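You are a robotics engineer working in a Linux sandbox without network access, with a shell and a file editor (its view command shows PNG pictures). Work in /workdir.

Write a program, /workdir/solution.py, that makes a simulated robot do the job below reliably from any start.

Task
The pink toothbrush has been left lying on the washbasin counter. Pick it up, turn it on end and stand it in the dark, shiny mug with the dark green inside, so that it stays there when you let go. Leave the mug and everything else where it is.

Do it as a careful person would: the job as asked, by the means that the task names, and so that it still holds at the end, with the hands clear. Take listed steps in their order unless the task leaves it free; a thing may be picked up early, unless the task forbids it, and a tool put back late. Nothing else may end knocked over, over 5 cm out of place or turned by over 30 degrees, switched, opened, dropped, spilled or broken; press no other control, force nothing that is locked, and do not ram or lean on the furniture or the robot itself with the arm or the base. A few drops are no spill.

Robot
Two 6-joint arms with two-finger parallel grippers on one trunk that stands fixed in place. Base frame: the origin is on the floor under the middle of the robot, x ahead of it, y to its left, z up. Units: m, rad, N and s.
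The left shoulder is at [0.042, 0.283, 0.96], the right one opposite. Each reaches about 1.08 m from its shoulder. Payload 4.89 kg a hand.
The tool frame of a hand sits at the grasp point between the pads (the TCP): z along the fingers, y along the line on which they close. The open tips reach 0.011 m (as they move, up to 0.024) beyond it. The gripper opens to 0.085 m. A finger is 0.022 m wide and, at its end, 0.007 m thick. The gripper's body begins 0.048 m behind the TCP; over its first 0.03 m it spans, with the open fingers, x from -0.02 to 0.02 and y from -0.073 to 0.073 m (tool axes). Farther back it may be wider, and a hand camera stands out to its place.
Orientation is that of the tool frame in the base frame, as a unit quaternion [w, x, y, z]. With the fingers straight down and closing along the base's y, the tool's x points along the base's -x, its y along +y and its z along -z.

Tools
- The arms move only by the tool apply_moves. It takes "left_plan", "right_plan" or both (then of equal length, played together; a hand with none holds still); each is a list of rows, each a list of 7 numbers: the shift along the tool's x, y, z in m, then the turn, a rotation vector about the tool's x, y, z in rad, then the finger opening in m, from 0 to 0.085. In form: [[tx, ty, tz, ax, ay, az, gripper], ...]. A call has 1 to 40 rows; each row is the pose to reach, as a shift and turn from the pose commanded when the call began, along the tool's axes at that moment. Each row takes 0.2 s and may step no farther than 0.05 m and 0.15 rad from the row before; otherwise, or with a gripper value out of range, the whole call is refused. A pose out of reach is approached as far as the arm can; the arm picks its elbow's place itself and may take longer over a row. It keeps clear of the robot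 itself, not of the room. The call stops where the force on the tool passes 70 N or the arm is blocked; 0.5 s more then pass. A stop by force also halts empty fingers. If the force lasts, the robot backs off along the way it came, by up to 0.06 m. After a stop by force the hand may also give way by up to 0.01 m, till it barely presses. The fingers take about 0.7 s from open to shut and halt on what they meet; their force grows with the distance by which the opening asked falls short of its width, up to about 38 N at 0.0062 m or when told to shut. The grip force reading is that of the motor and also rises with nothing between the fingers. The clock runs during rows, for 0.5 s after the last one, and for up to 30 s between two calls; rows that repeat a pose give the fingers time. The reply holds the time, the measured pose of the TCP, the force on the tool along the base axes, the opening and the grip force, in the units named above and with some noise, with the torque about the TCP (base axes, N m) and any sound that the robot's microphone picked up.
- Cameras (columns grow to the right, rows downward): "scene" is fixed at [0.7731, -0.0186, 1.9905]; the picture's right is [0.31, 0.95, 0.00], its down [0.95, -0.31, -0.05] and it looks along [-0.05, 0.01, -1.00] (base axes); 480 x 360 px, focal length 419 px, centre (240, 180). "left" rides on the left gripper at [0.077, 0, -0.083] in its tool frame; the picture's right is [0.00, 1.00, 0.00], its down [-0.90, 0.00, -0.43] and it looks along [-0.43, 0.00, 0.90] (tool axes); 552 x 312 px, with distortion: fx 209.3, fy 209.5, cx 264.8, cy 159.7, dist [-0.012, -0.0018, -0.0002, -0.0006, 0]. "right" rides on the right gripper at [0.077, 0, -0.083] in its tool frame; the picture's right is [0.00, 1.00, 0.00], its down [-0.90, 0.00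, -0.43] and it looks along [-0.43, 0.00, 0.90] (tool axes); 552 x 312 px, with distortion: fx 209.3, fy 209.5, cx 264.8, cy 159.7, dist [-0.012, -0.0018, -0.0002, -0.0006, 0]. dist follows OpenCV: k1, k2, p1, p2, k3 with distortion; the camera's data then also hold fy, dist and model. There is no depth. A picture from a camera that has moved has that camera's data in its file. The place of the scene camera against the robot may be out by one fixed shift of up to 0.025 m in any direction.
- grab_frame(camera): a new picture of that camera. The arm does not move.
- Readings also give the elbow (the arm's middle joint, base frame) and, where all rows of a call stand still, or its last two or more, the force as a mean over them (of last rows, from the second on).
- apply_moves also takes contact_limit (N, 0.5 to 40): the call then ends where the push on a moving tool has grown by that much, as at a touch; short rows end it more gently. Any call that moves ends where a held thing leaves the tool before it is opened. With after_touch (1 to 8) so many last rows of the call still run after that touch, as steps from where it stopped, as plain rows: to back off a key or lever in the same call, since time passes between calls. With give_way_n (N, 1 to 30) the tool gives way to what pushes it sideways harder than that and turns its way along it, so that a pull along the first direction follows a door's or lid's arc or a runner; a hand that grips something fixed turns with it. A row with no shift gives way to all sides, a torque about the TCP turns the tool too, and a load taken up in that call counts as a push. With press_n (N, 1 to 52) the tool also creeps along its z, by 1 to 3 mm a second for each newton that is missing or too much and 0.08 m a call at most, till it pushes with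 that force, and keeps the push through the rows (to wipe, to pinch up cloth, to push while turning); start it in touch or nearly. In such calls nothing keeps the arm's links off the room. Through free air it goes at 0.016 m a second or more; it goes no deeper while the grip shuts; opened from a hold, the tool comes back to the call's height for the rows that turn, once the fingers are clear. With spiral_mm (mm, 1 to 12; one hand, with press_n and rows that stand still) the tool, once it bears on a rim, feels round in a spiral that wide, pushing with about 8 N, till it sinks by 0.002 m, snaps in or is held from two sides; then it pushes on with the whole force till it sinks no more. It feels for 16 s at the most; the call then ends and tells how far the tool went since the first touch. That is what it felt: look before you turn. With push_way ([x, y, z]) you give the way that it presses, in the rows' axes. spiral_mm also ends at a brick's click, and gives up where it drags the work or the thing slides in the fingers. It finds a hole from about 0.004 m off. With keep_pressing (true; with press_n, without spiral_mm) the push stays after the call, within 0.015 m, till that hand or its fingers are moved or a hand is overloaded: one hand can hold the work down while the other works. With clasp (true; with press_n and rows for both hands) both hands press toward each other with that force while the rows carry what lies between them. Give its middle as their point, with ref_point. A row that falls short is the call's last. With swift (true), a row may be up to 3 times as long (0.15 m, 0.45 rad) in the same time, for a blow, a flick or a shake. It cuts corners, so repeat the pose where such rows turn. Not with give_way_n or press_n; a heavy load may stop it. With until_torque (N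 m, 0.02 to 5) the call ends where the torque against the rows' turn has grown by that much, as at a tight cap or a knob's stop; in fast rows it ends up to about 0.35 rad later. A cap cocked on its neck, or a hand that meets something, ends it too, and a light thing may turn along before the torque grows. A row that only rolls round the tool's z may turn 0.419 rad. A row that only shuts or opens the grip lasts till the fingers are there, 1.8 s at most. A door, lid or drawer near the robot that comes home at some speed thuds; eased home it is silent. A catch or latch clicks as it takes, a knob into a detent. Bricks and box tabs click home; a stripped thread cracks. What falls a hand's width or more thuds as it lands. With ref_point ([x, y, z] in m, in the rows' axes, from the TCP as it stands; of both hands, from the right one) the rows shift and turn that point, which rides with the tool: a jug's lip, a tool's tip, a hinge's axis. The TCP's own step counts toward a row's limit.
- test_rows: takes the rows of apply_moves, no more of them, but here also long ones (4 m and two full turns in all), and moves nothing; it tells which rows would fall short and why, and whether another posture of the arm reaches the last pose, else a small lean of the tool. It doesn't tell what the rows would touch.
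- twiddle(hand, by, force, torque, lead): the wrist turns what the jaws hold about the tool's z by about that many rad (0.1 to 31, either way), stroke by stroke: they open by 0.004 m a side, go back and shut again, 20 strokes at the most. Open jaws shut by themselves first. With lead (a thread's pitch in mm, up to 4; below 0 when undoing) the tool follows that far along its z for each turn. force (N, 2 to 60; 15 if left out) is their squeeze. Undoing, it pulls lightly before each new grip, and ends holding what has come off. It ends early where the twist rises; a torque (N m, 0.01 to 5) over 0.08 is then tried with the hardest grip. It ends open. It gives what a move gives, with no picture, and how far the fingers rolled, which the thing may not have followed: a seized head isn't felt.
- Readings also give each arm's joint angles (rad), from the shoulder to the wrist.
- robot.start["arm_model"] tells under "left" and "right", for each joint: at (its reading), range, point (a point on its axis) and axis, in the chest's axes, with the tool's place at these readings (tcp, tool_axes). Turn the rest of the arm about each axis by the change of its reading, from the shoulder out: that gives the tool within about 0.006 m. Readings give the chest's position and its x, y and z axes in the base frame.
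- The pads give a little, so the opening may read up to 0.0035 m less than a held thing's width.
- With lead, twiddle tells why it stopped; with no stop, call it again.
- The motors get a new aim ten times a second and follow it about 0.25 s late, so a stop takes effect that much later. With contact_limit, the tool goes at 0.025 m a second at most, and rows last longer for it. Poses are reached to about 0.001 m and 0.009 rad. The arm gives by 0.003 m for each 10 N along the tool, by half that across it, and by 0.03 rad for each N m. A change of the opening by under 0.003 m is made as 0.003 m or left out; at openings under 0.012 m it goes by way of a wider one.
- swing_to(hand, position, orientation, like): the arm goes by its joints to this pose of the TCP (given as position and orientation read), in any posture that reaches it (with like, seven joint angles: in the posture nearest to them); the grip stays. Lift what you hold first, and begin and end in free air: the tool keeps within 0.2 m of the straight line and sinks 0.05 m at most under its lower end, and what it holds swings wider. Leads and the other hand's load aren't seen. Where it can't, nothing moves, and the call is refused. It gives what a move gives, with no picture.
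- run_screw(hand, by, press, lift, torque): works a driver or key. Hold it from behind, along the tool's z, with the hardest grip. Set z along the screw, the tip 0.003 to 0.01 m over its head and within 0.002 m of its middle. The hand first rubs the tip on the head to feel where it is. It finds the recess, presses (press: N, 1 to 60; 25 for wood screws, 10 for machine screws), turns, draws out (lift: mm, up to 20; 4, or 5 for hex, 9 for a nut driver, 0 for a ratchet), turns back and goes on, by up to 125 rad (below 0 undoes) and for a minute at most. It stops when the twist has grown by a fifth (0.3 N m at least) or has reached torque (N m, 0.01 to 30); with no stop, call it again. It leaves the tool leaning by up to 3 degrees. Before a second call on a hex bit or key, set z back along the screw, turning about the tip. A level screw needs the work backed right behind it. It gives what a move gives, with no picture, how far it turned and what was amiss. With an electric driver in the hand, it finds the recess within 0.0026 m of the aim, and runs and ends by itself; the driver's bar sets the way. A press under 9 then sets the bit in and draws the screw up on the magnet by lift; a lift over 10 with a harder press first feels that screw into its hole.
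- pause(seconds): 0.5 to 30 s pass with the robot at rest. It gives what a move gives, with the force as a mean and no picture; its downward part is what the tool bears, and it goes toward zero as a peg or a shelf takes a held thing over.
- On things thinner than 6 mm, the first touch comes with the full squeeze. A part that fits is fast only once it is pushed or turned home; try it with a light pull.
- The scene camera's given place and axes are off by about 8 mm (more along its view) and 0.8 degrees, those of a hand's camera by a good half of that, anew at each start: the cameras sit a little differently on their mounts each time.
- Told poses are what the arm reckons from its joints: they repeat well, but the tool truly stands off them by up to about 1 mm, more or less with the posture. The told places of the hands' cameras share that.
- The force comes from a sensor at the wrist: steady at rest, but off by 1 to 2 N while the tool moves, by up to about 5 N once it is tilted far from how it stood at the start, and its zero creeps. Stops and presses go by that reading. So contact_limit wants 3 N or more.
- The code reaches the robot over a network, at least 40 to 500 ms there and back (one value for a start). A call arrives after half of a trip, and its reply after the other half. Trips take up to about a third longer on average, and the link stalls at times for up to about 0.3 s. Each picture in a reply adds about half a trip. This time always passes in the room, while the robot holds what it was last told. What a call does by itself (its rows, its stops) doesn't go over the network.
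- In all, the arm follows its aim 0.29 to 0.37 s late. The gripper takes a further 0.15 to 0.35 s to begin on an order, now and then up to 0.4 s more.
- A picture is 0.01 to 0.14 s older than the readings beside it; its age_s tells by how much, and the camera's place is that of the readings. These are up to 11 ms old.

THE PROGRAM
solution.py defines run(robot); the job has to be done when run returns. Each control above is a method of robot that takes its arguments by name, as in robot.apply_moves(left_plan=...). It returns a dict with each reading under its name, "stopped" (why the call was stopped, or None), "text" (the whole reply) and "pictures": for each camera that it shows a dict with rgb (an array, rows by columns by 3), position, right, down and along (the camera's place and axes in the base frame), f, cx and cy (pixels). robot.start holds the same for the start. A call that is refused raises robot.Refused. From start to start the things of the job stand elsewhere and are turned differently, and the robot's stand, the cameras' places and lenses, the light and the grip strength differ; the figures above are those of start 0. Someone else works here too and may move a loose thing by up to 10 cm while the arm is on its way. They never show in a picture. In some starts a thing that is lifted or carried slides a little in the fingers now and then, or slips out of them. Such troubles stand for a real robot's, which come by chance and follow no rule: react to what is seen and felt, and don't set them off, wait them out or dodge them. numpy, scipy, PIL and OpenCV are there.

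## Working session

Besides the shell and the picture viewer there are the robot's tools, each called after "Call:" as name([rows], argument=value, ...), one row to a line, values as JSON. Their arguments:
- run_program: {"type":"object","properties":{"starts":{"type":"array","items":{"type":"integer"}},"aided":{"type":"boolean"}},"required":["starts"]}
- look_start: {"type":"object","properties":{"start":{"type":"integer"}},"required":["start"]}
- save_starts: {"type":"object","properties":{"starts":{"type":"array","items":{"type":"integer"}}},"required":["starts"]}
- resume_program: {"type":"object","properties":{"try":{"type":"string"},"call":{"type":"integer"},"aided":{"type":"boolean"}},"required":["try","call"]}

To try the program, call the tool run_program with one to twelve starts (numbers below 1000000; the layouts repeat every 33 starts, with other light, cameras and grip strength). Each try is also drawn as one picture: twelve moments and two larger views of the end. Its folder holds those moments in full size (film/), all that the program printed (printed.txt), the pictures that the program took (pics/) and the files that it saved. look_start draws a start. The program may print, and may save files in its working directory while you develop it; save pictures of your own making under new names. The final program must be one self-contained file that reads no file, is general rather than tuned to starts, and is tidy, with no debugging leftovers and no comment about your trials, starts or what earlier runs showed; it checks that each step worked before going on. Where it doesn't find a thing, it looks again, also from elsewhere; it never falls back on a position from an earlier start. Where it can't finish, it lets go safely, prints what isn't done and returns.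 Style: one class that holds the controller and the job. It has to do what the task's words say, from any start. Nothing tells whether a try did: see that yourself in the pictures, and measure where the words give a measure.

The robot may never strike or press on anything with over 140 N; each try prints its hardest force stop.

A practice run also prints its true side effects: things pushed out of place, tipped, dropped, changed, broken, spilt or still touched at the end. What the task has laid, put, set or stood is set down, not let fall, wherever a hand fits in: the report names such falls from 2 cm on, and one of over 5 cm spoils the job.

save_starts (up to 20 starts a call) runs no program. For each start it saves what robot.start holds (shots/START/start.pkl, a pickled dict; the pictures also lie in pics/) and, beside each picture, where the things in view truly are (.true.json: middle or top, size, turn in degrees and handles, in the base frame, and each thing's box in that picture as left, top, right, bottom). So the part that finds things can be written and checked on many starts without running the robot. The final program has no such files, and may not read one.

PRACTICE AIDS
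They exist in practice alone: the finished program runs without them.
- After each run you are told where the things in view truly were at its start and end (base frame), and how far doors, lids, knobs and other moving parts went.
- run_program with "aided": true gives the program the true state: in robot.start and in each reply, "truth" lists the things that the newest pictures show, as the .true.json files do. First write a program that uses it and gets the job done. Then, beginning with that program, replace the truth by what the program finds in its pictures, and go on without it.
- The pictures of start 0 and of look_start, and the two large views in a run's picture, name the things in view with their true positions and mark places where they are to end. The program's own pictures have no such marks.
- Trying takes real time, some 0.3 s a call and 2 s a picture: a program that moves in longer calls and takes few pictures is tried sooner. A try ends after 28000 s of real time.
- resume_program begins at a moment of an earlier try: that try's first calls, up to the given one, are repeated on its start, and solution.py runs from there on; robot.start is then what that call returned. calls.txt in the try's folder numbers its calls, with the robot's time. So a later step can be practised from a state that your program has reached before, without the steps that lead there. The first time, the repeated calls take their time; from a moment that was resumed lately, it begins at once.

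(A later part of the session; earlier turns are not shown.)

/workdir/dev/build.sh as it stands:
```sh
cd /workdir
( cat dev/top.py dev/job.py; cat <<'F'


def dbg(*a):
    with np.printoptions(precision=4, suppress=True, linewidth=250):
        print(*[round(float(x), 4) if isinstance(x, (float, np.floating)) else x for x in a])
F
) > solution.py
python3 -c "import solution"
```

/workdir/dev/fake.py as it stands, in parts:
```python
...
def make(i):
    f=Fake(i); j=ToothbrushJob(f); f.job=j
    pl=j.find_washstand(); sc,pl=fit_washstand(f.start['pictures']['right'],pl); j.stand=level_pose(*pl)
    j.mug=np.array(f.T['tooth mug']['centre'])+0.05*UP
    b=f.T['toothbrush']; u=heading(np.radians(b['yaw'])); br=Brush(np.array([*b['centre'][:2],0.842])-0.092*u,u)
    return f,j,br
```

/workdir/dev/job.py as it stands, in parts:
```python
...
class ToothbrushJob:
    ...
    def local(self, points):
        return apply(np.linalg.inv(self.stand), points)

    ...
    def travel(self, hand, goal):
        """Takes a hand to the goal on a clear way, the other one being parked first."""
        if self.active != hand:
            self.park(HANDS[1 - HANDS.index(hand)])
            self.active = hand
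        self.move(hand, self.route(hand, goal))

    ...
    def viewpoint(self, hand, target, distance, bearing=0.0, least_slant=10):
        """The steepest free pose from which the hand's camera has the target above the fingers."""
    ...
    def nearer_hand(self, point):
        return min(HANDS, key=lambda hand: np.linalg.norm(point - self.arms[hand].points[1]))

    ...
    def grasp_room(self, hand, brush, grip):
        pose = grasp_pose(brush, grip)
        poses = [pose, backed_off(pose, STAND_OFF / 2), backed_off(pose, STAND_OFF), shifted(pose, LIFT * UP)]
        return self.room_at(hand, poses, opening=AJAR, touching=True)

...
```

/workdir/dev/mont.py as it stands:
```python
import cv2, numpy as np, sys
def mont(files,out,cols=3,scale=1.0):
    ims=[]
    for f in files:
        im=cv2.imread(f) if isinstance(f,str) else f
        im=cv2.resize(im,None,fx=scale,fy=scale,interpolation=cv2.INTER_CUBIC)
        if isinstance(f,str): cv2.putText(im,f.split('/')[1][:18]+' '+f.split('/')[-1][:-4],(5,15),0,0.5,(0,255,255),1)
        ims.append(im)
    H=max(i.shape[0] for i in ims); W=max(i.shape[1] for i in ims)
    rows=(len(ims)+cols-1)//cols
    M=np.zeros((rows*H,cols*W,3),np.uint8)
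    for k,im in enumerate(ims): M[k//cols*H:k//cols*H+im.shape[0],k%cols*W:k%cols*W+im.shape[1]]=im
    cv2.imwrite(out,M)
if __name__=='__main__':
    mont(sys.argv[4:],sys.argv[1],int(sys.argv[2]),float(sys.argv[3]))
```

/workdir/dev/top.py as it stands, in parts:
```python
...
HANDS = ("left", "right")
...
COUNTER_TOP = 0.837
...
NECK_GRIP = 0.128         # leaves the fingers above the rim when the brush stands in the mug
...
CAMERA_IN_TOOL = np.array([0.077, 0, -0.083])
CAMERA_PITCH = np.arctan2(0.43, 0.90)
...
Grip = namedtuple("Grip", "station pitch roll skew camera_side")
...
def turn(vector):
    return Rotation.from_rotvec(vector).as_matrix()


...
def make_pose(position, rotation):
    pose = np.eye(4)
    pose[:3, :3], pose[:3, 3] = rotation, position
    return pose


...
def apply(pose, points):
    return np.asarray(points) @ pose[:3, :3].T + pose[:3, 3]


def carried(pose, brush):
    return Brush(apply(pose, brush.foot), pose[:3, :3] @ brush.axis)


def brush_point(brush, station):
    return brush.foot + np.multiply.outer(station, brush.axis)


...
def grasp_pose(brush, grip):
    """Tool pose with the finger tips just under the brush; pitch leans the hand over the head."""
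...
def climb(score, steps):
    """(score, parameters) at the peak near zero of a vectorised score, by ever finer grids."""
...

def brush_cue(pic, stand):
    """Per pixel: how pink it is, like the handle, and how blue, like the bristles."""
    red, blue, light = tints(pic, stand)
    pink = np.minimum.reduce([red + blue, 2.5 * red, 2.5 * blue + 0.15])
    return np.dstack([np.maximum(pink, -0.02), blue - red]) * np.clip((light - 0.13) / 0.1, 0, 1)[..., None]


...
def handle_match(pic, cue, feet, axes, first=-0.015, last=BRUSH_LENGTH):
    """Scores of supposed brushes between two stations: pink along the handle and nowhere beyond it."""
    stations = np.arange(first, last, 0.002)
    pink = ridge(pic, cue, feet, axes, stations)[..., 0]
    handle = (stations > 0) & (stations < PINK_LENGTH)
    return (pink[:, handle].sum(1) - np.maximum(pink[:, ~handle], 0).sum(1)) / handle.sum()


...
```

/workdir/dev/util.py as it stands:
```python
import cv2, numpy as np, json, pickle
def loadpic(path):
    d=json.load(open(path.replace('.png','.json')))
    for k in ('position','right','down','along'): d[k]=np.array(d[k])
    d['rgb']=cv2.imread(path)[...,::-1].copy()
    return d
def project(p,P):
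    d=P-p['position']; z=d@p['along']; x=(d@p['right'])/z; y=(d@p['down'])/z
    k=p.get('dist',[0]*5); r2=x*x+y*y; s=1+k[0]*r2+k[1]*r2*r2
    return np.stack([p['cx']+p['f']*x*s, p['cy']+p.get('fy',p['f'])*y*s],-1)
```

Call:
run_program(starts=[9,14,2])

```text
start 9: the program ran to its end; ended at 56 s after 38 calls; force stops 0; side effects: none; picture: runs/005_start9/film.png
truly, at the start (base frame, m): toothbrush middle [0.535, -0.139, 0.844], turned 64.0 degrees; tooth mug middle [1.008, 0.238, 0.887], turned 135.0 degrees
truly, at the end (base frame, m): toothbrush middle [0.984, 0.241, 0.915], turned 180.0 degrees; tooth mug middle [1.008, 0.238, 0.887], turned 135.0 degrees; body milk bottle cap middle [1.085, 0.187, 0.98], turned -145.0 degrees; cologne bottle cap middle [1.014, 0.126, 0.94], turned -165.0 degrees; bleach bottle cap middle [0.335, -0.742, 1.113], turned -165.0 degrees; beard wash bottle cap middle [1.088, 0.119, 0.955], turned -155.0 degrees; cigarette lighter middle [0.923, 0.253, 0.843], turned 170.0 degrees; body milk bottle middle [1.085, 0.187, 0.911], turned -145.0 degrees; cologne bottle middle [1.014, 0.126, 0.887], turned -165.0 degrees; hair rinse bottle cap middle [1.147, 0.129, 0.965], turned -155.0 degrees; bath cleaner bottle cap middle [0.456, -0.607, 1.058], turned -150.0 degrees; beard wash bottle middle [1.088, 0.12, 0.898], turned -155.0 degrees; tile cleaner trigger middle [0.463, -0.666, 1.059], turned to -0.0 degrees (shut 0.0, open 22.0); hair rinse bottle middle [1.147, 0.129, 0.903], turned -155.0 degrees; hair tonic bottle cap middle [1.077, -0.019, 0.995], turned -125.0 degrees; clear caddy middle [1.156, 0.053, 0.899], turned -135.0 degrees
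truly, parts that move: full flush button slides from 0 (shut) to 8 (open) mm: -0 at the start, -0 to -0 on the way, -0 at the end; basin tap turns from 0 (shut) to 28 (open) degrees: -0 at the start, -0 to -0 on the way, -0 at the end; vanity top drawer slides from 0 (shut) to 160 (open) mm: 0 at the start, 0 to 0 on the way, 0 at the end; third hair clip jaw turns from 0 (shut) to 45 (open) degrees: -0 at the start, -0 to -0 on the way, -0 at the end; tile cleaner trigger turns from 0 (shut) to 22 (open) degrees: -0 at the start, -0 to -0 on the way, -0 at the end
rr [0.0002 0.0011 0.0004] gap 0.0346 F [-0.2, -0.4, 0.3] 14.0
close 1.1368 0.1651 Brush(foot=array([ 0.495 , -0.2199,  0.8447]), axis=array([0.44 , 0.898, 0.   ])) Grip(station=0.128, pitch=np.float64(0.6108652381980153), roll=0.0, skew=np.float64(0.0), camera_side=1)
send left 5 {} None [ 0.5537 -0.1012  0.872 ] err [ 0.0003 -0.0005  0.    ] gap 0.0346 F [-0.4, -0.2, 0.7] 16.9
send left 9 {'contact_limit': 4} stopped in row 9 (left hand): the force on the tool changed by as much as was asked; the commanded pose now lies on the row's line, as far along as the tool got [ 0.553  -0.101   0.8616] err [-0.0004 -0.0003  0.0036] gap 0.0346 F [0.2, -0.1, 0.8] 19.3
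touch at -0.0024
send left 2 {} None [ 0.5529 -0.101   0.8636] err [-0.0005 -0.0003  0.    ] gap 0.0346 F [-0.4, -0.1, 0.0] 20.3
send left 3 {} None [ 0.5529 -0.101   0.8636] err [0. 0. 0.] gap 0.0104 F [-0.4, 0.0, 0.1] 22.5
send left 4 {} None [ 0.554  -0.1001  0.8935] err [ 0.0006  0.0006 -0.0001] gap 0.0104 F [-0.1, -0.5, -0.4] 24.1
send left 12 {} None [ 0.6266 -0.0898  0.9881] err [-0.0001  0.0001  0.0001] gap 0.0104 F [-2.4, 0.6, 0.4] 27.4
send left 11 {} None [ 0.7012 -0.0796  1.0042] err [-0.0005 -0.0001  0.    ] gap 0.0101 F [-2.7, 2.3, 0.4] 30.2
send left 12 {} None [0.8643 0.2442 1.0895] err [0.0002 0.0008 0.0003] gap 0.0101 F [-2.2, 1.9, 0.4] 33.6
mug look 0.8651 [1.0136 0.2372 0.937 ]
send left 5 {} None [0.9403 0.2401 1.0742] err [-0.0003 -0.0009  0.    ] gap 0.0097 F [-2.7, 2.6, 0.4] 35.4
mug look (np.float32(0.6247846), array([1.0126, 0.2378, 0.937 ]))
send left 11 {'contact_limit': 4} None [0.941  0.2404 1.029 ] err [ 0.0004 -0.0006 -0.0002] gap 0.0097 F [-2.6, 2.5, 0.7] 38.4
mug look (np.float32(0.7739374), array([1.0179, 0.2377, 0.937 ]))
send left 12 {'contact_limit': 4} None [0.9407 0.241  0.9752] err [0.0001 0.     0.    ] gap 0.0097 F [-2.5, 2.1, 0.7] 41.6
send left 16 {'contact_limit': 3} stopped in row 8 (left hand): the force on the tool changed by as much as was asked; the commanded pose now lies on the row's line, as far along as the tool got [0.9406 0.2409 0.9687] err [-0.     -0.0001  0.0155] gap 0.0097 F [-2.5, 2.0, 1.4] 43.7
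foot at [0.9954 0.2385 0.0094]
send left 3 {} None [0.9406 0.2409 0.9688] err [0.     0.     0.0001] gap 0.0346 F [-2.5, 2.2, 0.8] 45.6
send left 5 {} None [0.8746 0.2442 0.9923] err [-0.0003  0.0001 -0.0005] gap 0.0346 F [-2.5, 2.4, -0.1] 47.2
send left 8 {} None [0.9451 0.2508 1.0755] err [ 0.0004  0.0004 -0.0001] gap 0.0346 F [-1.9, 0.5, 0.0] 49.7

start 14: the program crashed; ended at 25 s after 13 calls; force stops 0; side effects: none; picture: runs/005_start14/film.png
truly, at the start (base frame, m): toothbrush middle [0.564, -0.202, 0.844], turned 26.0 degrees; tooth mug middle [1.079, 0.238, 0.887], turned 135.0 degrees
truly, at the end (base frame, m): toothbrush middle [0.619, -0.262, 0.844], turned 26.0 degrees; tooth mug middle [1.079, 0.238, 0.887], turned 135.0 degrees; bleach bottle cap middle [0.406, -0.742, 1.113], turned -165.0 degrees; toothbrush dish middle [0.762, -0.38, 0.859], turned -141.0 degrees; vanity top drawer middle [0.596, -0.191, 0.568], slid to 0.0 (shut 0.0, open 0.16); bath cleaner bottle cap middle [0.527, -0.607, 1.058], turned -150.0 degrees; tile cleaner trigger middle [0.533, -0.666, 1.059], turned to -0.0 degrees (shut 0.0, open 22.0); hair oil vial middle [0.826, -0.42, 0.976], turned 135.0 degrees; hair oil vial middle [0.847, -0.399, 0.976], turned 105.0 degrees; hair oil vial middle [0.894, -0.351, 0.976], turned 75.0 degrees; hair oil vial middle [0.916, -0.33, 0.976], turned 45.0 degrees; bleach bottle middle [0.406, -0.742, 0.974], turned -165.0 degrees; hair oil vial middle [0.944, -0.302, 0.976], turned 15.0 degrees; basin tap middle [0.983, -0.132, 0.931], turned to -0.0 degrees (shut 0.0, open 28.0); hair oil vial middle [0.973, -0.273, 0.976], turned -15.0 degrees; tile cleaner spray middle [0.513, -0.686,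 0.97], turned -135.0 degrees
truly, parts that move: basin tap turns from 0 (shut) to 28 (open) degrees: -0 at the start, -0 to -0 on the way, -0 at the end; vanity top drawer slides from 0 (shut) to 160 (open) mm: 0 at the start, 0 to 0 on the way, 0 at the end; tile cleaner trigger turns from 0 (shut) to 22 (open) degrees: -0 at the start, -0 to -0 on the way, -0 at the end
scene stand 1.0129 [ 0.9041 -0.0537 -0.7947]
mug 0.7458 [1.092  0.2455 0.937 ]
send right 14 {} None [ 0.3059 -0.5922  1.28  ] err [ 0.0001 -0.0001  0.    ] gap 0.0853 F [0.0, 0.8, -0.8] 4.7
send left 12 {} None [ 0.7706 -0.0147  1.1092] err [-0.0002  0.0001  0.0001] gap 0.0853 F [-0.3, 0.8, -0.4] 8.1
hand stand 0.7541 [ 0.9051 -0.0587 -0.7848]
mug 0.7373 [1.092  0.2455 0.937 ]
brush 1.0929 0.1472 Brush(foot=array([ 0.4824, -0.2641,  0.8053]), axis=array([0.882 , 0.4713, 0.    ]))
neck grip 0.0238 Grip(station=0.128, pitch=np.float64(0.6108652381980153), roll=0.0, skew=np.float64(0.0), camera_side=1)
send left 13 {} None [ 0.6348 -0.1825  0.9217] err [-0.0001  0.0001  0.0004] gap 0.0336 F [0.0, 0.6, -0.2] 14.4
close 1.1923 0.234 Brush(foot=array([ 0.4779, -0.2414,  0.8366]), axis=array([0.8971, 0.4418, 0.    ])) Grip(station=0.128, pitch=np.float64(0.6108652381980153), roll=0.0, skew=np.float64(0.0), camera_side=1)
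send left 5 {} None [ 0.5971 -0.1834  0.8724] err [ 0.0001 -0.0006  0.0004] gap 0.0336 F [-0.4, 0.4, 0.2] 17.9
send left 9 {'contact_limit': 4} stopped in row 8 (left hand): the force on the tool changed by as much as was asked; the commanded pose now lies on the row's line, as far along as the tool got [ 0.5975 -0.1828  0.8624] err [ 0.0005 -0.      0.0044] gap 0.0336 F [-0.7, 0.2, 0.8] 20.4
touch at -0.0016
send left 2 {} None [ 0.5965 -0.1826  0.8644] err [-0.0005  0.0002 -0.    ] gap 0.0336 F [-0.6, 0.3, -0.6] 21.8
send left 3 {} None [ 0.5965 -0.1826  0.8645] err [0.     0.     0.0001] gap 0.0 F [-0.6, 0.2, -0.4] 24.4
Traceback (most recent call last):
  File "solution.py", line 957, in run
    ToothbrushJob(robot).run()
    ~~~~~~~~~~~~~~~~~~~~~~~~^^
  File "solution.py", line 952, in run
    if self.attempt():
       ~~~~~~~~~~~~^^
  File "solution.py", line 937, in attempt
    if self.pick_up(placer, brush, grip):
       ~~~~~~~~~~~~^^^^^^^^^^^^^^^^^^^^^
  File "solution.py", line 882, in pick_up
    raise Setback("the fingers did not close on the brush")
<run_path>.Setback: the fingers did not close on the brush

start 2: the program ran to its end; ended at 102 s after 63 calls; force stops 0; side effects: none; picture: runs/005_start2/film.png
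truly, at the start (base frame, m): toothbrush middle [0.589, -0.251, 0.844], turned -39.0 degrees; tooth mug middle [1.079, 0.238, 0.887], turned 135.0 degrees; hair oil vial middle [0.826, -0.42, 0.976], turned 135.0 degrees; hair oil vial middle [0.847, -0.399, 0.976], turned 105.0 degrees
truly, at the end (base frame, m): toothbrush middle [1.055, 0.242, 0.915], turned 177.0 degrees; tooth mug middle [1.079, 0.237, 0.887], turned 133.0 degrees; body milk bottle cap middle [1.156, 0.187, 0.98], turned -145.0 degrees; cologne bottle cap middle [1.085, 0.126, 0.94], turned -165.0 degrees; beard wash bottle cap middle [1.159, 0.119, 0.955], turned -155.0 degrees; cigarette lighter middle [0.994, 0.253, 0.843], turned 170.0 degrees; body milk bottle middle [1.156, 0.187, 0.911], turned -145.0 degrees; cologne bottle middle [1.085, 0.126, 0.887], turned -165.0 degrees; beard wash bottle middle [1.159, 0.119, 0.898], turned -155.0 degrees; hair rinse bottle middle [1.218, 0.129, 0.903], turned -155.0 degrees; bath cleaner bottle cap middle [0.527, -0.607, 1.058], turned -150.0 degrees; hair tonic bottle cap middle [1.148, -0.019, 0.995], turned -125.0 degrees; hair tonic bottle middle [1.148, -0.019, 0.918], turned -125.0 degrees; clear caddy middle [1.227, 0.053, 0.899], turned -135.0 degrees; bleach bottle middle [0.406, -0.742, 0.974], turned -165.0 degrees; basin tap middle [0.983, -0.132, 0.931], turned to -0.0 degrees (shut 0.0, open 28.0)
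truly, parts that move: basin tap turns from 0 (shut) to 28 (open) degrees: -0 at the start, -0 to -0 on the way, -0 at the end; vanity top drawer slides from 0 (shut) to 160 (open) mm: 0 at the start, 0 to 0 on the way, 0 at the end; full flush button slides from 0 (shut) to 8 (open) mm: -0 at the start, -0 to -0 on the way, -0 at the end; half flush button slides from 0 (shut) to 8 (open) mm: -0 at the start, -0 to -0 on the way, -0 at the end
0.0004] gap 0.034 F [0.1, -0.1, -0.5] 58.3
close 1.1098 0.1711 Brush(foot=array([ 0.652 , -0.115 ,  0.8475]), axis=array([-0.5761, -0.8174,  0.    ])) Grip(station=0.128, pitch=np.float64(0.5235987755982988), roll=0.0, skew=np.float64(0.0), camera_side=1)
send left 5 {} None [ 0.5765 -0.222   0.8726] err [-0.0003 -0.0003  0.0003] gap 0.034 F [0.2, -0.9, -0.3] 61.2
send left 9 {'contact_limit': 4} stopped in row 7 (left hand): the force on the tool changed by as much as was asked; the commanded pose now lies on the row's line, as far along as the tool got [ 0.5766 -0.2222  0.8629] err [-0.0002 -0.0005  0.0046] gap 0.034 F [0.5, 0.3, 0.6] 63.2
touch at -0.0014
send left 2 {} None [ 0.5768 -0.2211  0.8647] err [-0.      0.0006 -0.0002] gap 0.034 F [0.1, -0.8, -0.4] 64.3
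send left 3 {} None [ 0.5768 -0.2211  0.8648] err [0.     0.     0.0001] gap 0.0112 F [0.2, -0.5, -0.1] 66.3
send left 4 {} None [ 0.5766 -0.2221  0.8947] err [-0.0002 -0.0004 -0.0002] gap 0.0112 F [0.2, -0.3, -0.5] 67.9
send left 13 {} None [ 0.6781 -0.2923  1.1297] err [ 0.0007  0.0002 -0.0002] gap 0.0112 F [1.5, -2.0, 1.5] 71.6
send left 13 {} None [ 0.7666 -0.076   1.0024] err [-0.0016  0.0016  0.0007] gap 0.0112 F [1.4, -2.6, 1.7] 74.9
send left 12 {} None [0.9224 0.2439 1.0869] err [-0.0002  0.0001  0.0002] gap 0.0112 F [1.7, -2.3, 1.2] 78.4
mug look 0.7179 [1.075  0.2363 0.937 ]
send left 6 {} None [1.0018 0.2389 1.0713] err [ 0.0004 -0.0009 -0.0004] gap 0.0112 F [2.1, -2.9, 1.6] 80.5
mug look (np.float32(0.48205537), array([1.0714, 0.2371, 0.937 ]))
send left 10 {'contact_limit': 4} None [1.0014 0.2395 1.0275] err [-0.     -0.0003  0.0008] gap 0.0112 F [1.9, -2.6, 1.0] 83.5
mug look (np.float32(0.57718617), array([1.0762, 0.236 , 0.937 ]))
send left 12 {'contact_limit': 4} None [1.0008 0.2403 0.9725] err [-0.0006  0.0005 -0.0002] gap 0.0112 F [2.4, -2.5, 1.6] 86.9
send left 16 {'contact_limit': 3} stopped in row 13 (left hand): the force on the tool changed by as much as was asked; the commanded pose now lies on the row's line, as far along as the tool got [1.0014 0.2402 0.9583] err [-0.      0.0004  0.0076] gap 0.0112 F [2.5, -2.2, 2.0] 90.1
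foot at [1.0571 0.2384 0.0016]
send left 3 {} None [1.0014 0.2403 0.9584] err [0.     0.0001 0.0001] gap 0.034 F [1.8, -1.9, 1.5] 92.0
send left 5 {} None [0.9334 0.2426 0.9755] err [-0.0003 -0.0005 -0.0006] gap 0.034 F [1.9, -2.5, 1.2] 93.7
send left 9 {} None [1.0058 0.249  1.0757] err [-0.0002  0.0002  0.0001] gap 0.034 F [1.4, -1.4, 0.6] 96.3
```

```bash
cd /workdir && cat > dev/t8.py <<'E'
import sys; sys.path.insert(0,'/workdir/dev')
from fake import *
S.dbg=lambda *a:None
f,j,br=make(8)
P=j.nearer_hand(j.mug)
v=j.viewpoint(P,apply(j.stand,[-0.05,-0.05,COUNTER_TOP]),0.38); j.travel(P,v)
print(j.local(brush_point(br,np.array([0,0.08,0.184]))), br)
for n,t in f.T.items():
    if 'dish' in n: print(n,t,j.local(np.array(t['centre'])))
for hand in HANDS:
  for st in (0.05,0.08,0.11):
    print(hand,st,[[round(j.grasp_room(hand,br,Grip(st,np.radians(p),0,0,s)),3) for p in (0,15,-15,30,-30)] for s in (1,-1)])
for i in range(33):
    f,j,br=make(i)
    if 'toothbrush dish' in f.T: t=f.T['toothbrush dish']; print(i,j.local(np.array(t['centre'])),t['size'],round(t['yaw']-np.degrees(np.arctan2(j.stand[1,0],j.stand[0,0]))))
E
python3 dev/t8.py; python3 dev/mont.py /tmp/m.png 2 1.6 shots/8/pics/000_scene.png shots/8/pics/000_right.png
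```

```text
[[ 0.059 -0.413  0.842]
 [ 0.047 -0.334  0.842]
 [ 0.03  -0.231  0.842]] Brush(foot=array([ 0.645, -0.467,  0.842]), axis=array([0.574, 0.819, 0.   ]))
left 0.05 [[-1.0, -1.0, -1.0, -1.0, -1.0], [-1.0, -1.0, -1.0, -1.0, -1.0]]
left 0.08 [[-1.0, -1.0, -1.0, -1.0, -1.0], [-1.0, -1.0, -1.0, -1.0, -1.0]]
left 0.11 [[-1.0, -1.0, -1.0, -1.0, -1.0], [-1.0, -1.0, -1.0, -1.0, -1.0]]
right 0.05 [[np.float64(-0.006), np.float64(-0.005), np.float64(-0.024), np.float64(-0.005), np.float64(-0.018)], [np.float64(-0.006), np.float64(-0.005), np.float64(-0.024), np.float64(-0.005), np.float64(-0.018)]]
right 0.08 [[np.float64(-0.003), np.float64(-0.002), np.float64(-0.015), np.float64(-0.001), np.float64(-0.022)], [np.float64(-0.003), np.float64(-0.002), np.float64(-0.015), np.float64(-0.002), np.float64(-0.022)]]
right 0.11 [[np.float64(0.001), np.float64(0.002), np.float64(0.001), np.float64(0.003), np.float64(-0.025)], [np.float64(0.001), np.float64(0.002), np.float64(0.001), np.float64(0.003), np.float64(-0.025)]]
1 [ 0.127 -0.318  0.859] [0.15, 0.075, 0.045] -96
3 [ 0.132 -0.319  0.859] [0.15, 0.075, 0.045] -96
10 [ 0.124 -0.323  0.859] [0.15, 0.075, 0.045] -96
11 [ 0.119 -0.312  0.859] [0.15, 0.075, 0.045] 265
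13 [ 0.129 -0.325  0.859] [0.15, 0.075, 0.045] -97
17 [ 0.126 -0.322  0.859] [0.15, 0.075, 0.045] -96
22 [ 0.129 -0.314  0.859] [0.15, 0.075, 0.045] -96
24 [ 0.133 -0.324  0.859] [0.15, 0.075, 0.045] -96
26 [ 0.126 -0.313  0.859] [0.15, 0.075, 0.045] -95
30 [ 0.134 -0.314  0.859] [0.15, 0.075, 0.045] -96
32 [ 0.124 -0.314  0.859] [0.15, 0.075, 0.045] -96
```

View /tmp/m.png

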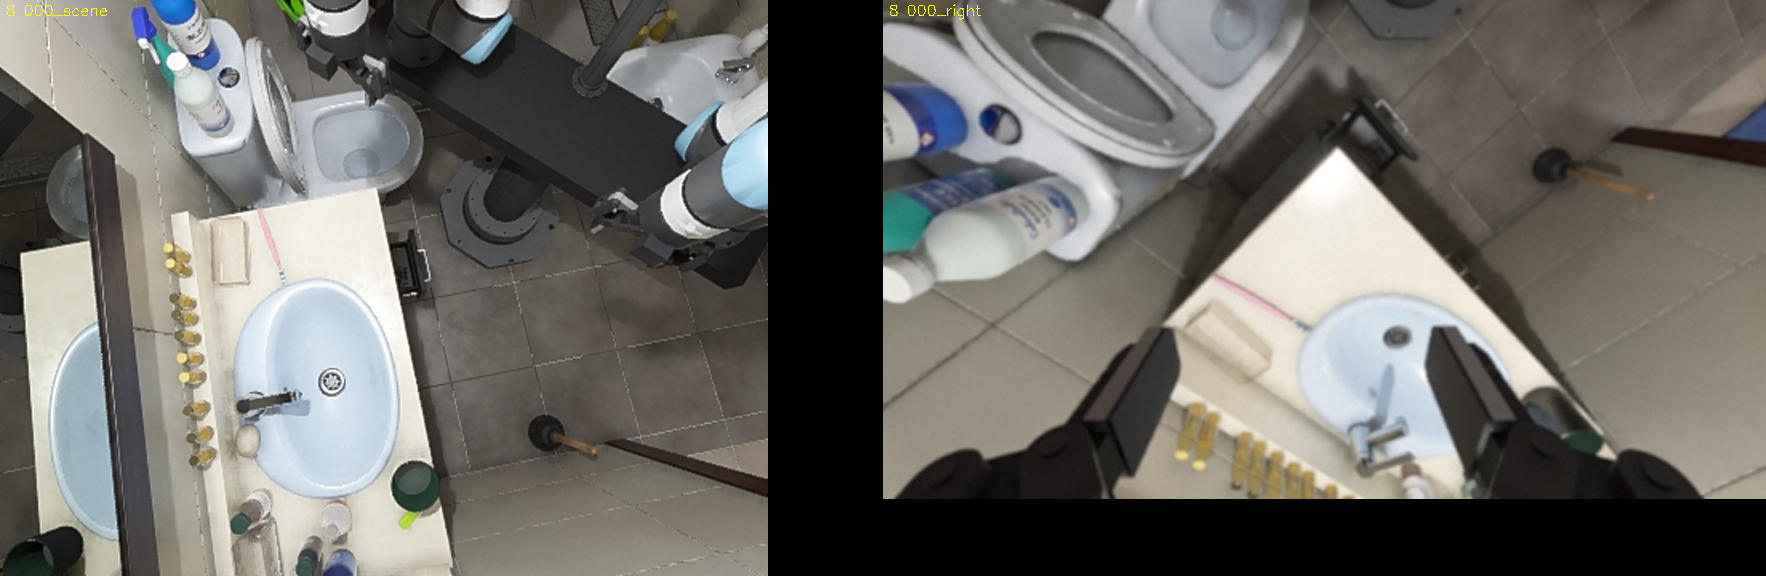

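```bash
cd /workdir && python3 - <<'E'
p='dev/top.py'; s=open(p).read()
s+='''

def slid(gripped, station, changes):
    """Feet and axes in the tool frame, for rows of (slide toward the foot, pivot between the pads, side shift)."""
    axes = turn(np.outer(changes[:, 1], [0, 1, 0])) @ gripped.axis
    feet = brush_point(gripped, station) - (station + changes[:, :1]) * axes + np.outer(changes[:, 2], [0, 1, 0])
    return feet, axes


def fit_held(pic, stand, tool, gripped, station):
    """(score, change) of the brush between the fingers, against the way it was gripped."""
    cue = brush_cue(pic, stand, darkest=0.04)

    def match(changes):
        feet, axes = slid(gripped, station, changes)
        return (handle_match(pic, cue, apply(tool, feet), axes @ tool[:3, :3].T)
                - abs(changes) @ [1.0, 0.1, 0])

    trials = np.array(list(itertools.product(np.arange(-0.06, 0.061, 0.01), np.arange(-1.2, 1.21, 0.1),
                                             np.arange(-0.009, 0.01, 0.003))))
    rough = trials[match(trials).argmax()]
    score, change = climb(lambda changes: match(rough + changes), [0.004, 0.04, 0.001])
    return score, rough + change
'''
s=s.replace('''def brush_cue(pic, stand):''','''def brush_cue(pic, stand, darkest=0.13):''').replace("np.clip((light - 0.13) / 0.1, 0, 1)","np.clip((light - darkest) / 0.1, 0, 1)")
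open(p,'w').write(s)
E
bash dev/build.sh
cat > dev/t9.py <<'E'
import sys,glob; sys.path.insert(0,'/workdir/dev')
from fake import *
from util import loadpic
S.dbg=lambda *a:None
def tool_of(pic):
    r,d,a=pic['right'],pic['down'],pic['along']
    c,s=np.cos(CAMERA_PITCH),np.sin(CAMERA_PITCH)
    Rc=np.array([[0,1,0],[-c,0,-s],[-s,0,c]])
    R=np.array([r,d,a]).T@Rc
    return make_pose(pic['position']-R@CAMERA_IN_TOOL,R)
for run,i,pitch in (('004_start9',9,35),('005_start9',9,35),('005_start2',2,30)):
    f,j,br=make(i)
    g=Grip(NECK_GRIP,np.radians(pitch),0,0,1); G=grasp_pose(br,g); gripped=carried(np.linalg.inv(G),br)
    for fn in sorted(glob.glob(f'runs/{run}/pics/*_left.png'))[3:]:
        pic=loadpic(fn); t=time.time()
        sc,ch=fit_held(pic,j.stand,tool_of(pic),gripped,NECK_GRIP)
        print(fn,'%.2f'%sc,ch*[1000,57.3,1000],'%.1f'%(time.time()-t))
E
python3 dev/t9.py
```

```text
runs/004_start9/pics/010_left.png 0.90 [ 36.624 -16.809   2.678] 0.2
runs/004_start9/pics/015_left.png 0.96 [-1.699  1.807  0.542] 0.2
runs/004_start9/pics/017_left.png 0.96 [-0.99   1.631  0.586] 0.2
runs/004_start9/pics/019_left.png 0.95 [-0.99   1.285  0.991] 0.2
runs/004_start9/pics/023_left.png 0.96 [ 1.496  0.752 -0.792] 0.2
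runs/004_start9/pics/026_left.png 0.98 [3.799 1.668 1.092] 0.2
runs/004_start9/pics/028_left.png 0.72 [ 6.587 -0.452  0.753] 0.2
runs/004_start9/pics/031_left.png 0.97 [  4.989 -10.313   0.853] 0.2
runs/004_start9/pics/035_left.png 0.81 [ -7.301 -65.112  -0.389] 0.2
runs/004_start9/pics/039_left.png 0.59 [ 60.886 -54.461   8.284] 0.2
runs/004_start9/pics/042_left.png -0.01 [ 2.365 -0.029  0.551] 0.2
runs/004_start9/pics/045_left.png 0.02 [-2.82  -0.104 -9.5  ] 0.2
runs/005_start9/pics/010_left.png 0.91 [ 37.256 -16.668   2.258] 0.2
runs/005_start9/pics/015_left.png 0.95 [-1.999  1.317  1.092] 0.2
runs/005_start9/pics/017_left.png 0.92 [-2.665  1.699  0.753] 0.2
runs/005_start9/pics/019_left.png 0.93 [-2.867  1.814  0.914] 0.2
runs/005_start9/pics/023_left.png 0.97 [-0.299  1.026 -0.58 ] 0.2
runs/005_start9/pics/026_left.png 1.00 [-0.531  0.974  0.952] 0.2
runs/005_start9/pics/028_left.png 0.98 [1.8   1.051 0.991] 0.2
runs/005_start9/pics/031_left.png 0.95 [  2.42  -14.351  -0.434] 0.2
runs/005_start9/pics/035_left.png 0.75 [-16.165 -71.318  -0.186] 0.2
runs/005_start9/pics/039_left.png 0.57 [ 77.286 -57.394   1.827] 0.2
runs/005_start9/pics/042_left.png 0.00 [ 11.21  -51.664  -8.636] 0.2
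runs/005_start9/pics/045_left.png 0.00 [ 0.201  4.353 -8.6  ] 0.2
runs/005_start2/pics/041_left.png 0.87 [ 43.291 -17.096  -2.101] 0.2
runs/005_start2/pics/046_left.png 0.92 [-5.289  4.916  0.491] 0.2
runs/005_start2/pics/048_left.png 0.92 [-5.334  4.922 -1.475] 0.2
runs/005_start2/pics/050_left.png 0.83 [-20.933  21.037  -1.616] 0.2
runs/005_start2/pics/054_left.png 0.95 [-4.464  3.875 -0.739] 0.2
runs/005_start2/pics/057_left.png 0.99 [-4.464  3.875 -1.772] 0.2
runs/005_start2/pics/060_left.png 0.98 [-5.21   4.464 -2.373] 0.2
runs/005_start2/pics/062_left.png 0.97 [ -2.143 -14.077  -1.678] 0.2
runs/005_start2/pics/066_left.png 0.61 [-76.419  61.956  -2.5  ] 0.2
runs/005_start2/pics/070_left.png 0.58 [ 69.286 -64.119   2.606] 0.2
runs/005_start2/pics/073_left.png 0.03 [ 0.    -0.693 -9.45 ] 0.2
runs/005_start2/pics/076_left.png 0.03 [-0.825  0.051 -9.116] 0.2
```

```bash
cd /workdir && python3 dev/mont.py /tmp/m.png 3 1.0 runs/005_start2/pics/0{46,48,50,54,57,60,62,66,70}_left.png; grep -n "" runs/005_start2/printed.txt | sed -n 5,32p | cut -c1-200
```

```text
5:hand stand 0.6257 [ 0.8944 -0.0657 -0.7795]
6:mug 0.672 [1.0839 0.2331 0.937 ]
7:brush 1.0304 0.0533 Brush(foot=array([ 0.5075, -0.2197,  0.8158]), axis=array([ 0.7902, -0.6129,  0.    ]))
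8:neck grip -1.0 Grip(station=0.128, pitch=np.float64(0.6108652381980153), roll=0.0, skew=np.float64(0.0), camera_side=1)
9:shift right Grip(station=0.08, pitch=np.float64(0.0), roll=0.0, skew=0.0, camera_side=1) Brush(foot=array([ 0.6505, -0.119 ,  0.842 ]), axis=array([-0.5687, -0.8225,  0.    ]))
10:send left 12 {} None [0.5278 0.2959 1.1965] err [-0.      0.0014 -0.0018] gap 0.0853 F [0.0, -0.9, -0.1] 12.2
11:send left 12 {} None [0.3068 0.5917 1.2814] err [ 0.0008 -0.0005  0.0014] gap 0.0853 F [-0.4, -0.4, -0.5] 15.2
12:send right 17 {} None [ 0.57   -0.2691  0.9317] err [-0.0007 -0.0004 -0.0003] gap 0.034 F [-0.9, 0.0, -0.5] 19.4
13:close 1.0596 0.2145 Brush(foot=array([ 0.5175, -0.1931,  0.8487]), axis=array([ 0.782 , -0.6232,  0.    ])) Grip(station=0.08, pitch=np.float64(0.0), roll=0.0, skew=0.0, camera_side=1)
14:mug 0.6711 [1.0839 0.2331 0.937 ]
15:brush 1.0886 0.1843 Brush(foot=array([ 0.5179, -0.1932,  0.8479]), axis=array([ 0.7781, -0.6282,  0.    ]))
16:neck grip -1.0 Grip(station=0.128, pitch=np.float64(0.6108652381980153), roll=0.0, skew=np.float64(0.0), camera_side=1)
17:shift right Grip(station=0.08, pitch=np.float64(0.0), roll=0.0, skew=0.0, camera_side=1) Brush(foot=array([ 0.6505, -0.119 ,  0.842 ]), axis=array([-0.5687, -0.8225,  0.    ]))
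18:send right 2 {} None [ 0.5805 -0.2434  0.9318] err [ 0.0004  0.0001 -0.0002] gap 0.034 F [-0.6, 0.0, -1.0] 23.0
19:close 1.1382 0.2709 Brush(foot=array([ 0.5184, -0.1936,  0.8546]), axis=array([ 0.7831, -0.6218,  0.    ])) Grip(station=0.08, pitch=np.float64(0.0), roll=0.0, skew=0.0, camera_side=1)
20:send right 5 {} None [ 0.5805 -0.2438  0.87  ] err [-0.0006 -0.0004  0.    ] gap 0.034 F [-0.5, 0.8, -0.1] 25.8
21:send right 9 {'contact_limit': 4} stopped in row 8 (right hand): the force on the tool changed by as much as was asked; the commanded pose now lies on the row's line, as far along as the tool got [
22:touch at -0.0017
23:send right 2 {} None [ 0.581  -0.2442  0.8622] err [-0.0001 -0.0008 -0.0001] gap 0.034 F [-0.4, 0.4, -0.2] 29.1
24:send right 3 {} None [ 0.581  -0.244   0.8622] err [0.     0.0002 0.    ] gap 0.0132 F [-0.5, 0.3, -0.3] 30.9
25:send right 4 {} None [ 0.5812 -0.2432  0.8925] err [0.0001 0.0002 0.0002] gap 0.0132 F [-0.7, 0.4, -0.9] 32.5
26:send right 15 {} None [ 0.6057 -0.1847  0.8919] err [ 0.0007  0.0001 -0.0001] gap 0.0132 F [-0.8, -0.6, -0.2] 36.4
27:send right 3 {} None [ 0.6045 -0.1854  0.8719] err [-0.0005 -0.0006 -0.0001] gap 0.0132 F [-0.9, 0.3, -0.3] 37.7
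28:send right 8 {'contact_limit': 4} stopped in row 8 (right hand): the force on the tool changed by as much as was asked; the commanded pose now lies on the row's line, as far along as the tool got [
29:send right 3 {} None [ 0.605  -0.1847  0.8622] err [0. 0. 0.] gap 0.034 F [-0.5, 0.3, -0.7] 41.5
30:send right 5 {} None [ 0.604  -0.1842  0.9323] err [-0.0007 -0.0001  0.0001] gap 0.034 F [-0.4, 0.2, -0.7] 43.2
31:mug 0.6787 [1.0839 0.2332 0.937 ]
32:brush 1.1278 0.2237 Brush(foot=array([ 0.6511, -0.1197,  0.848 ]), axis=array([-0.5738, -0.819 ,  0.    ]))
```

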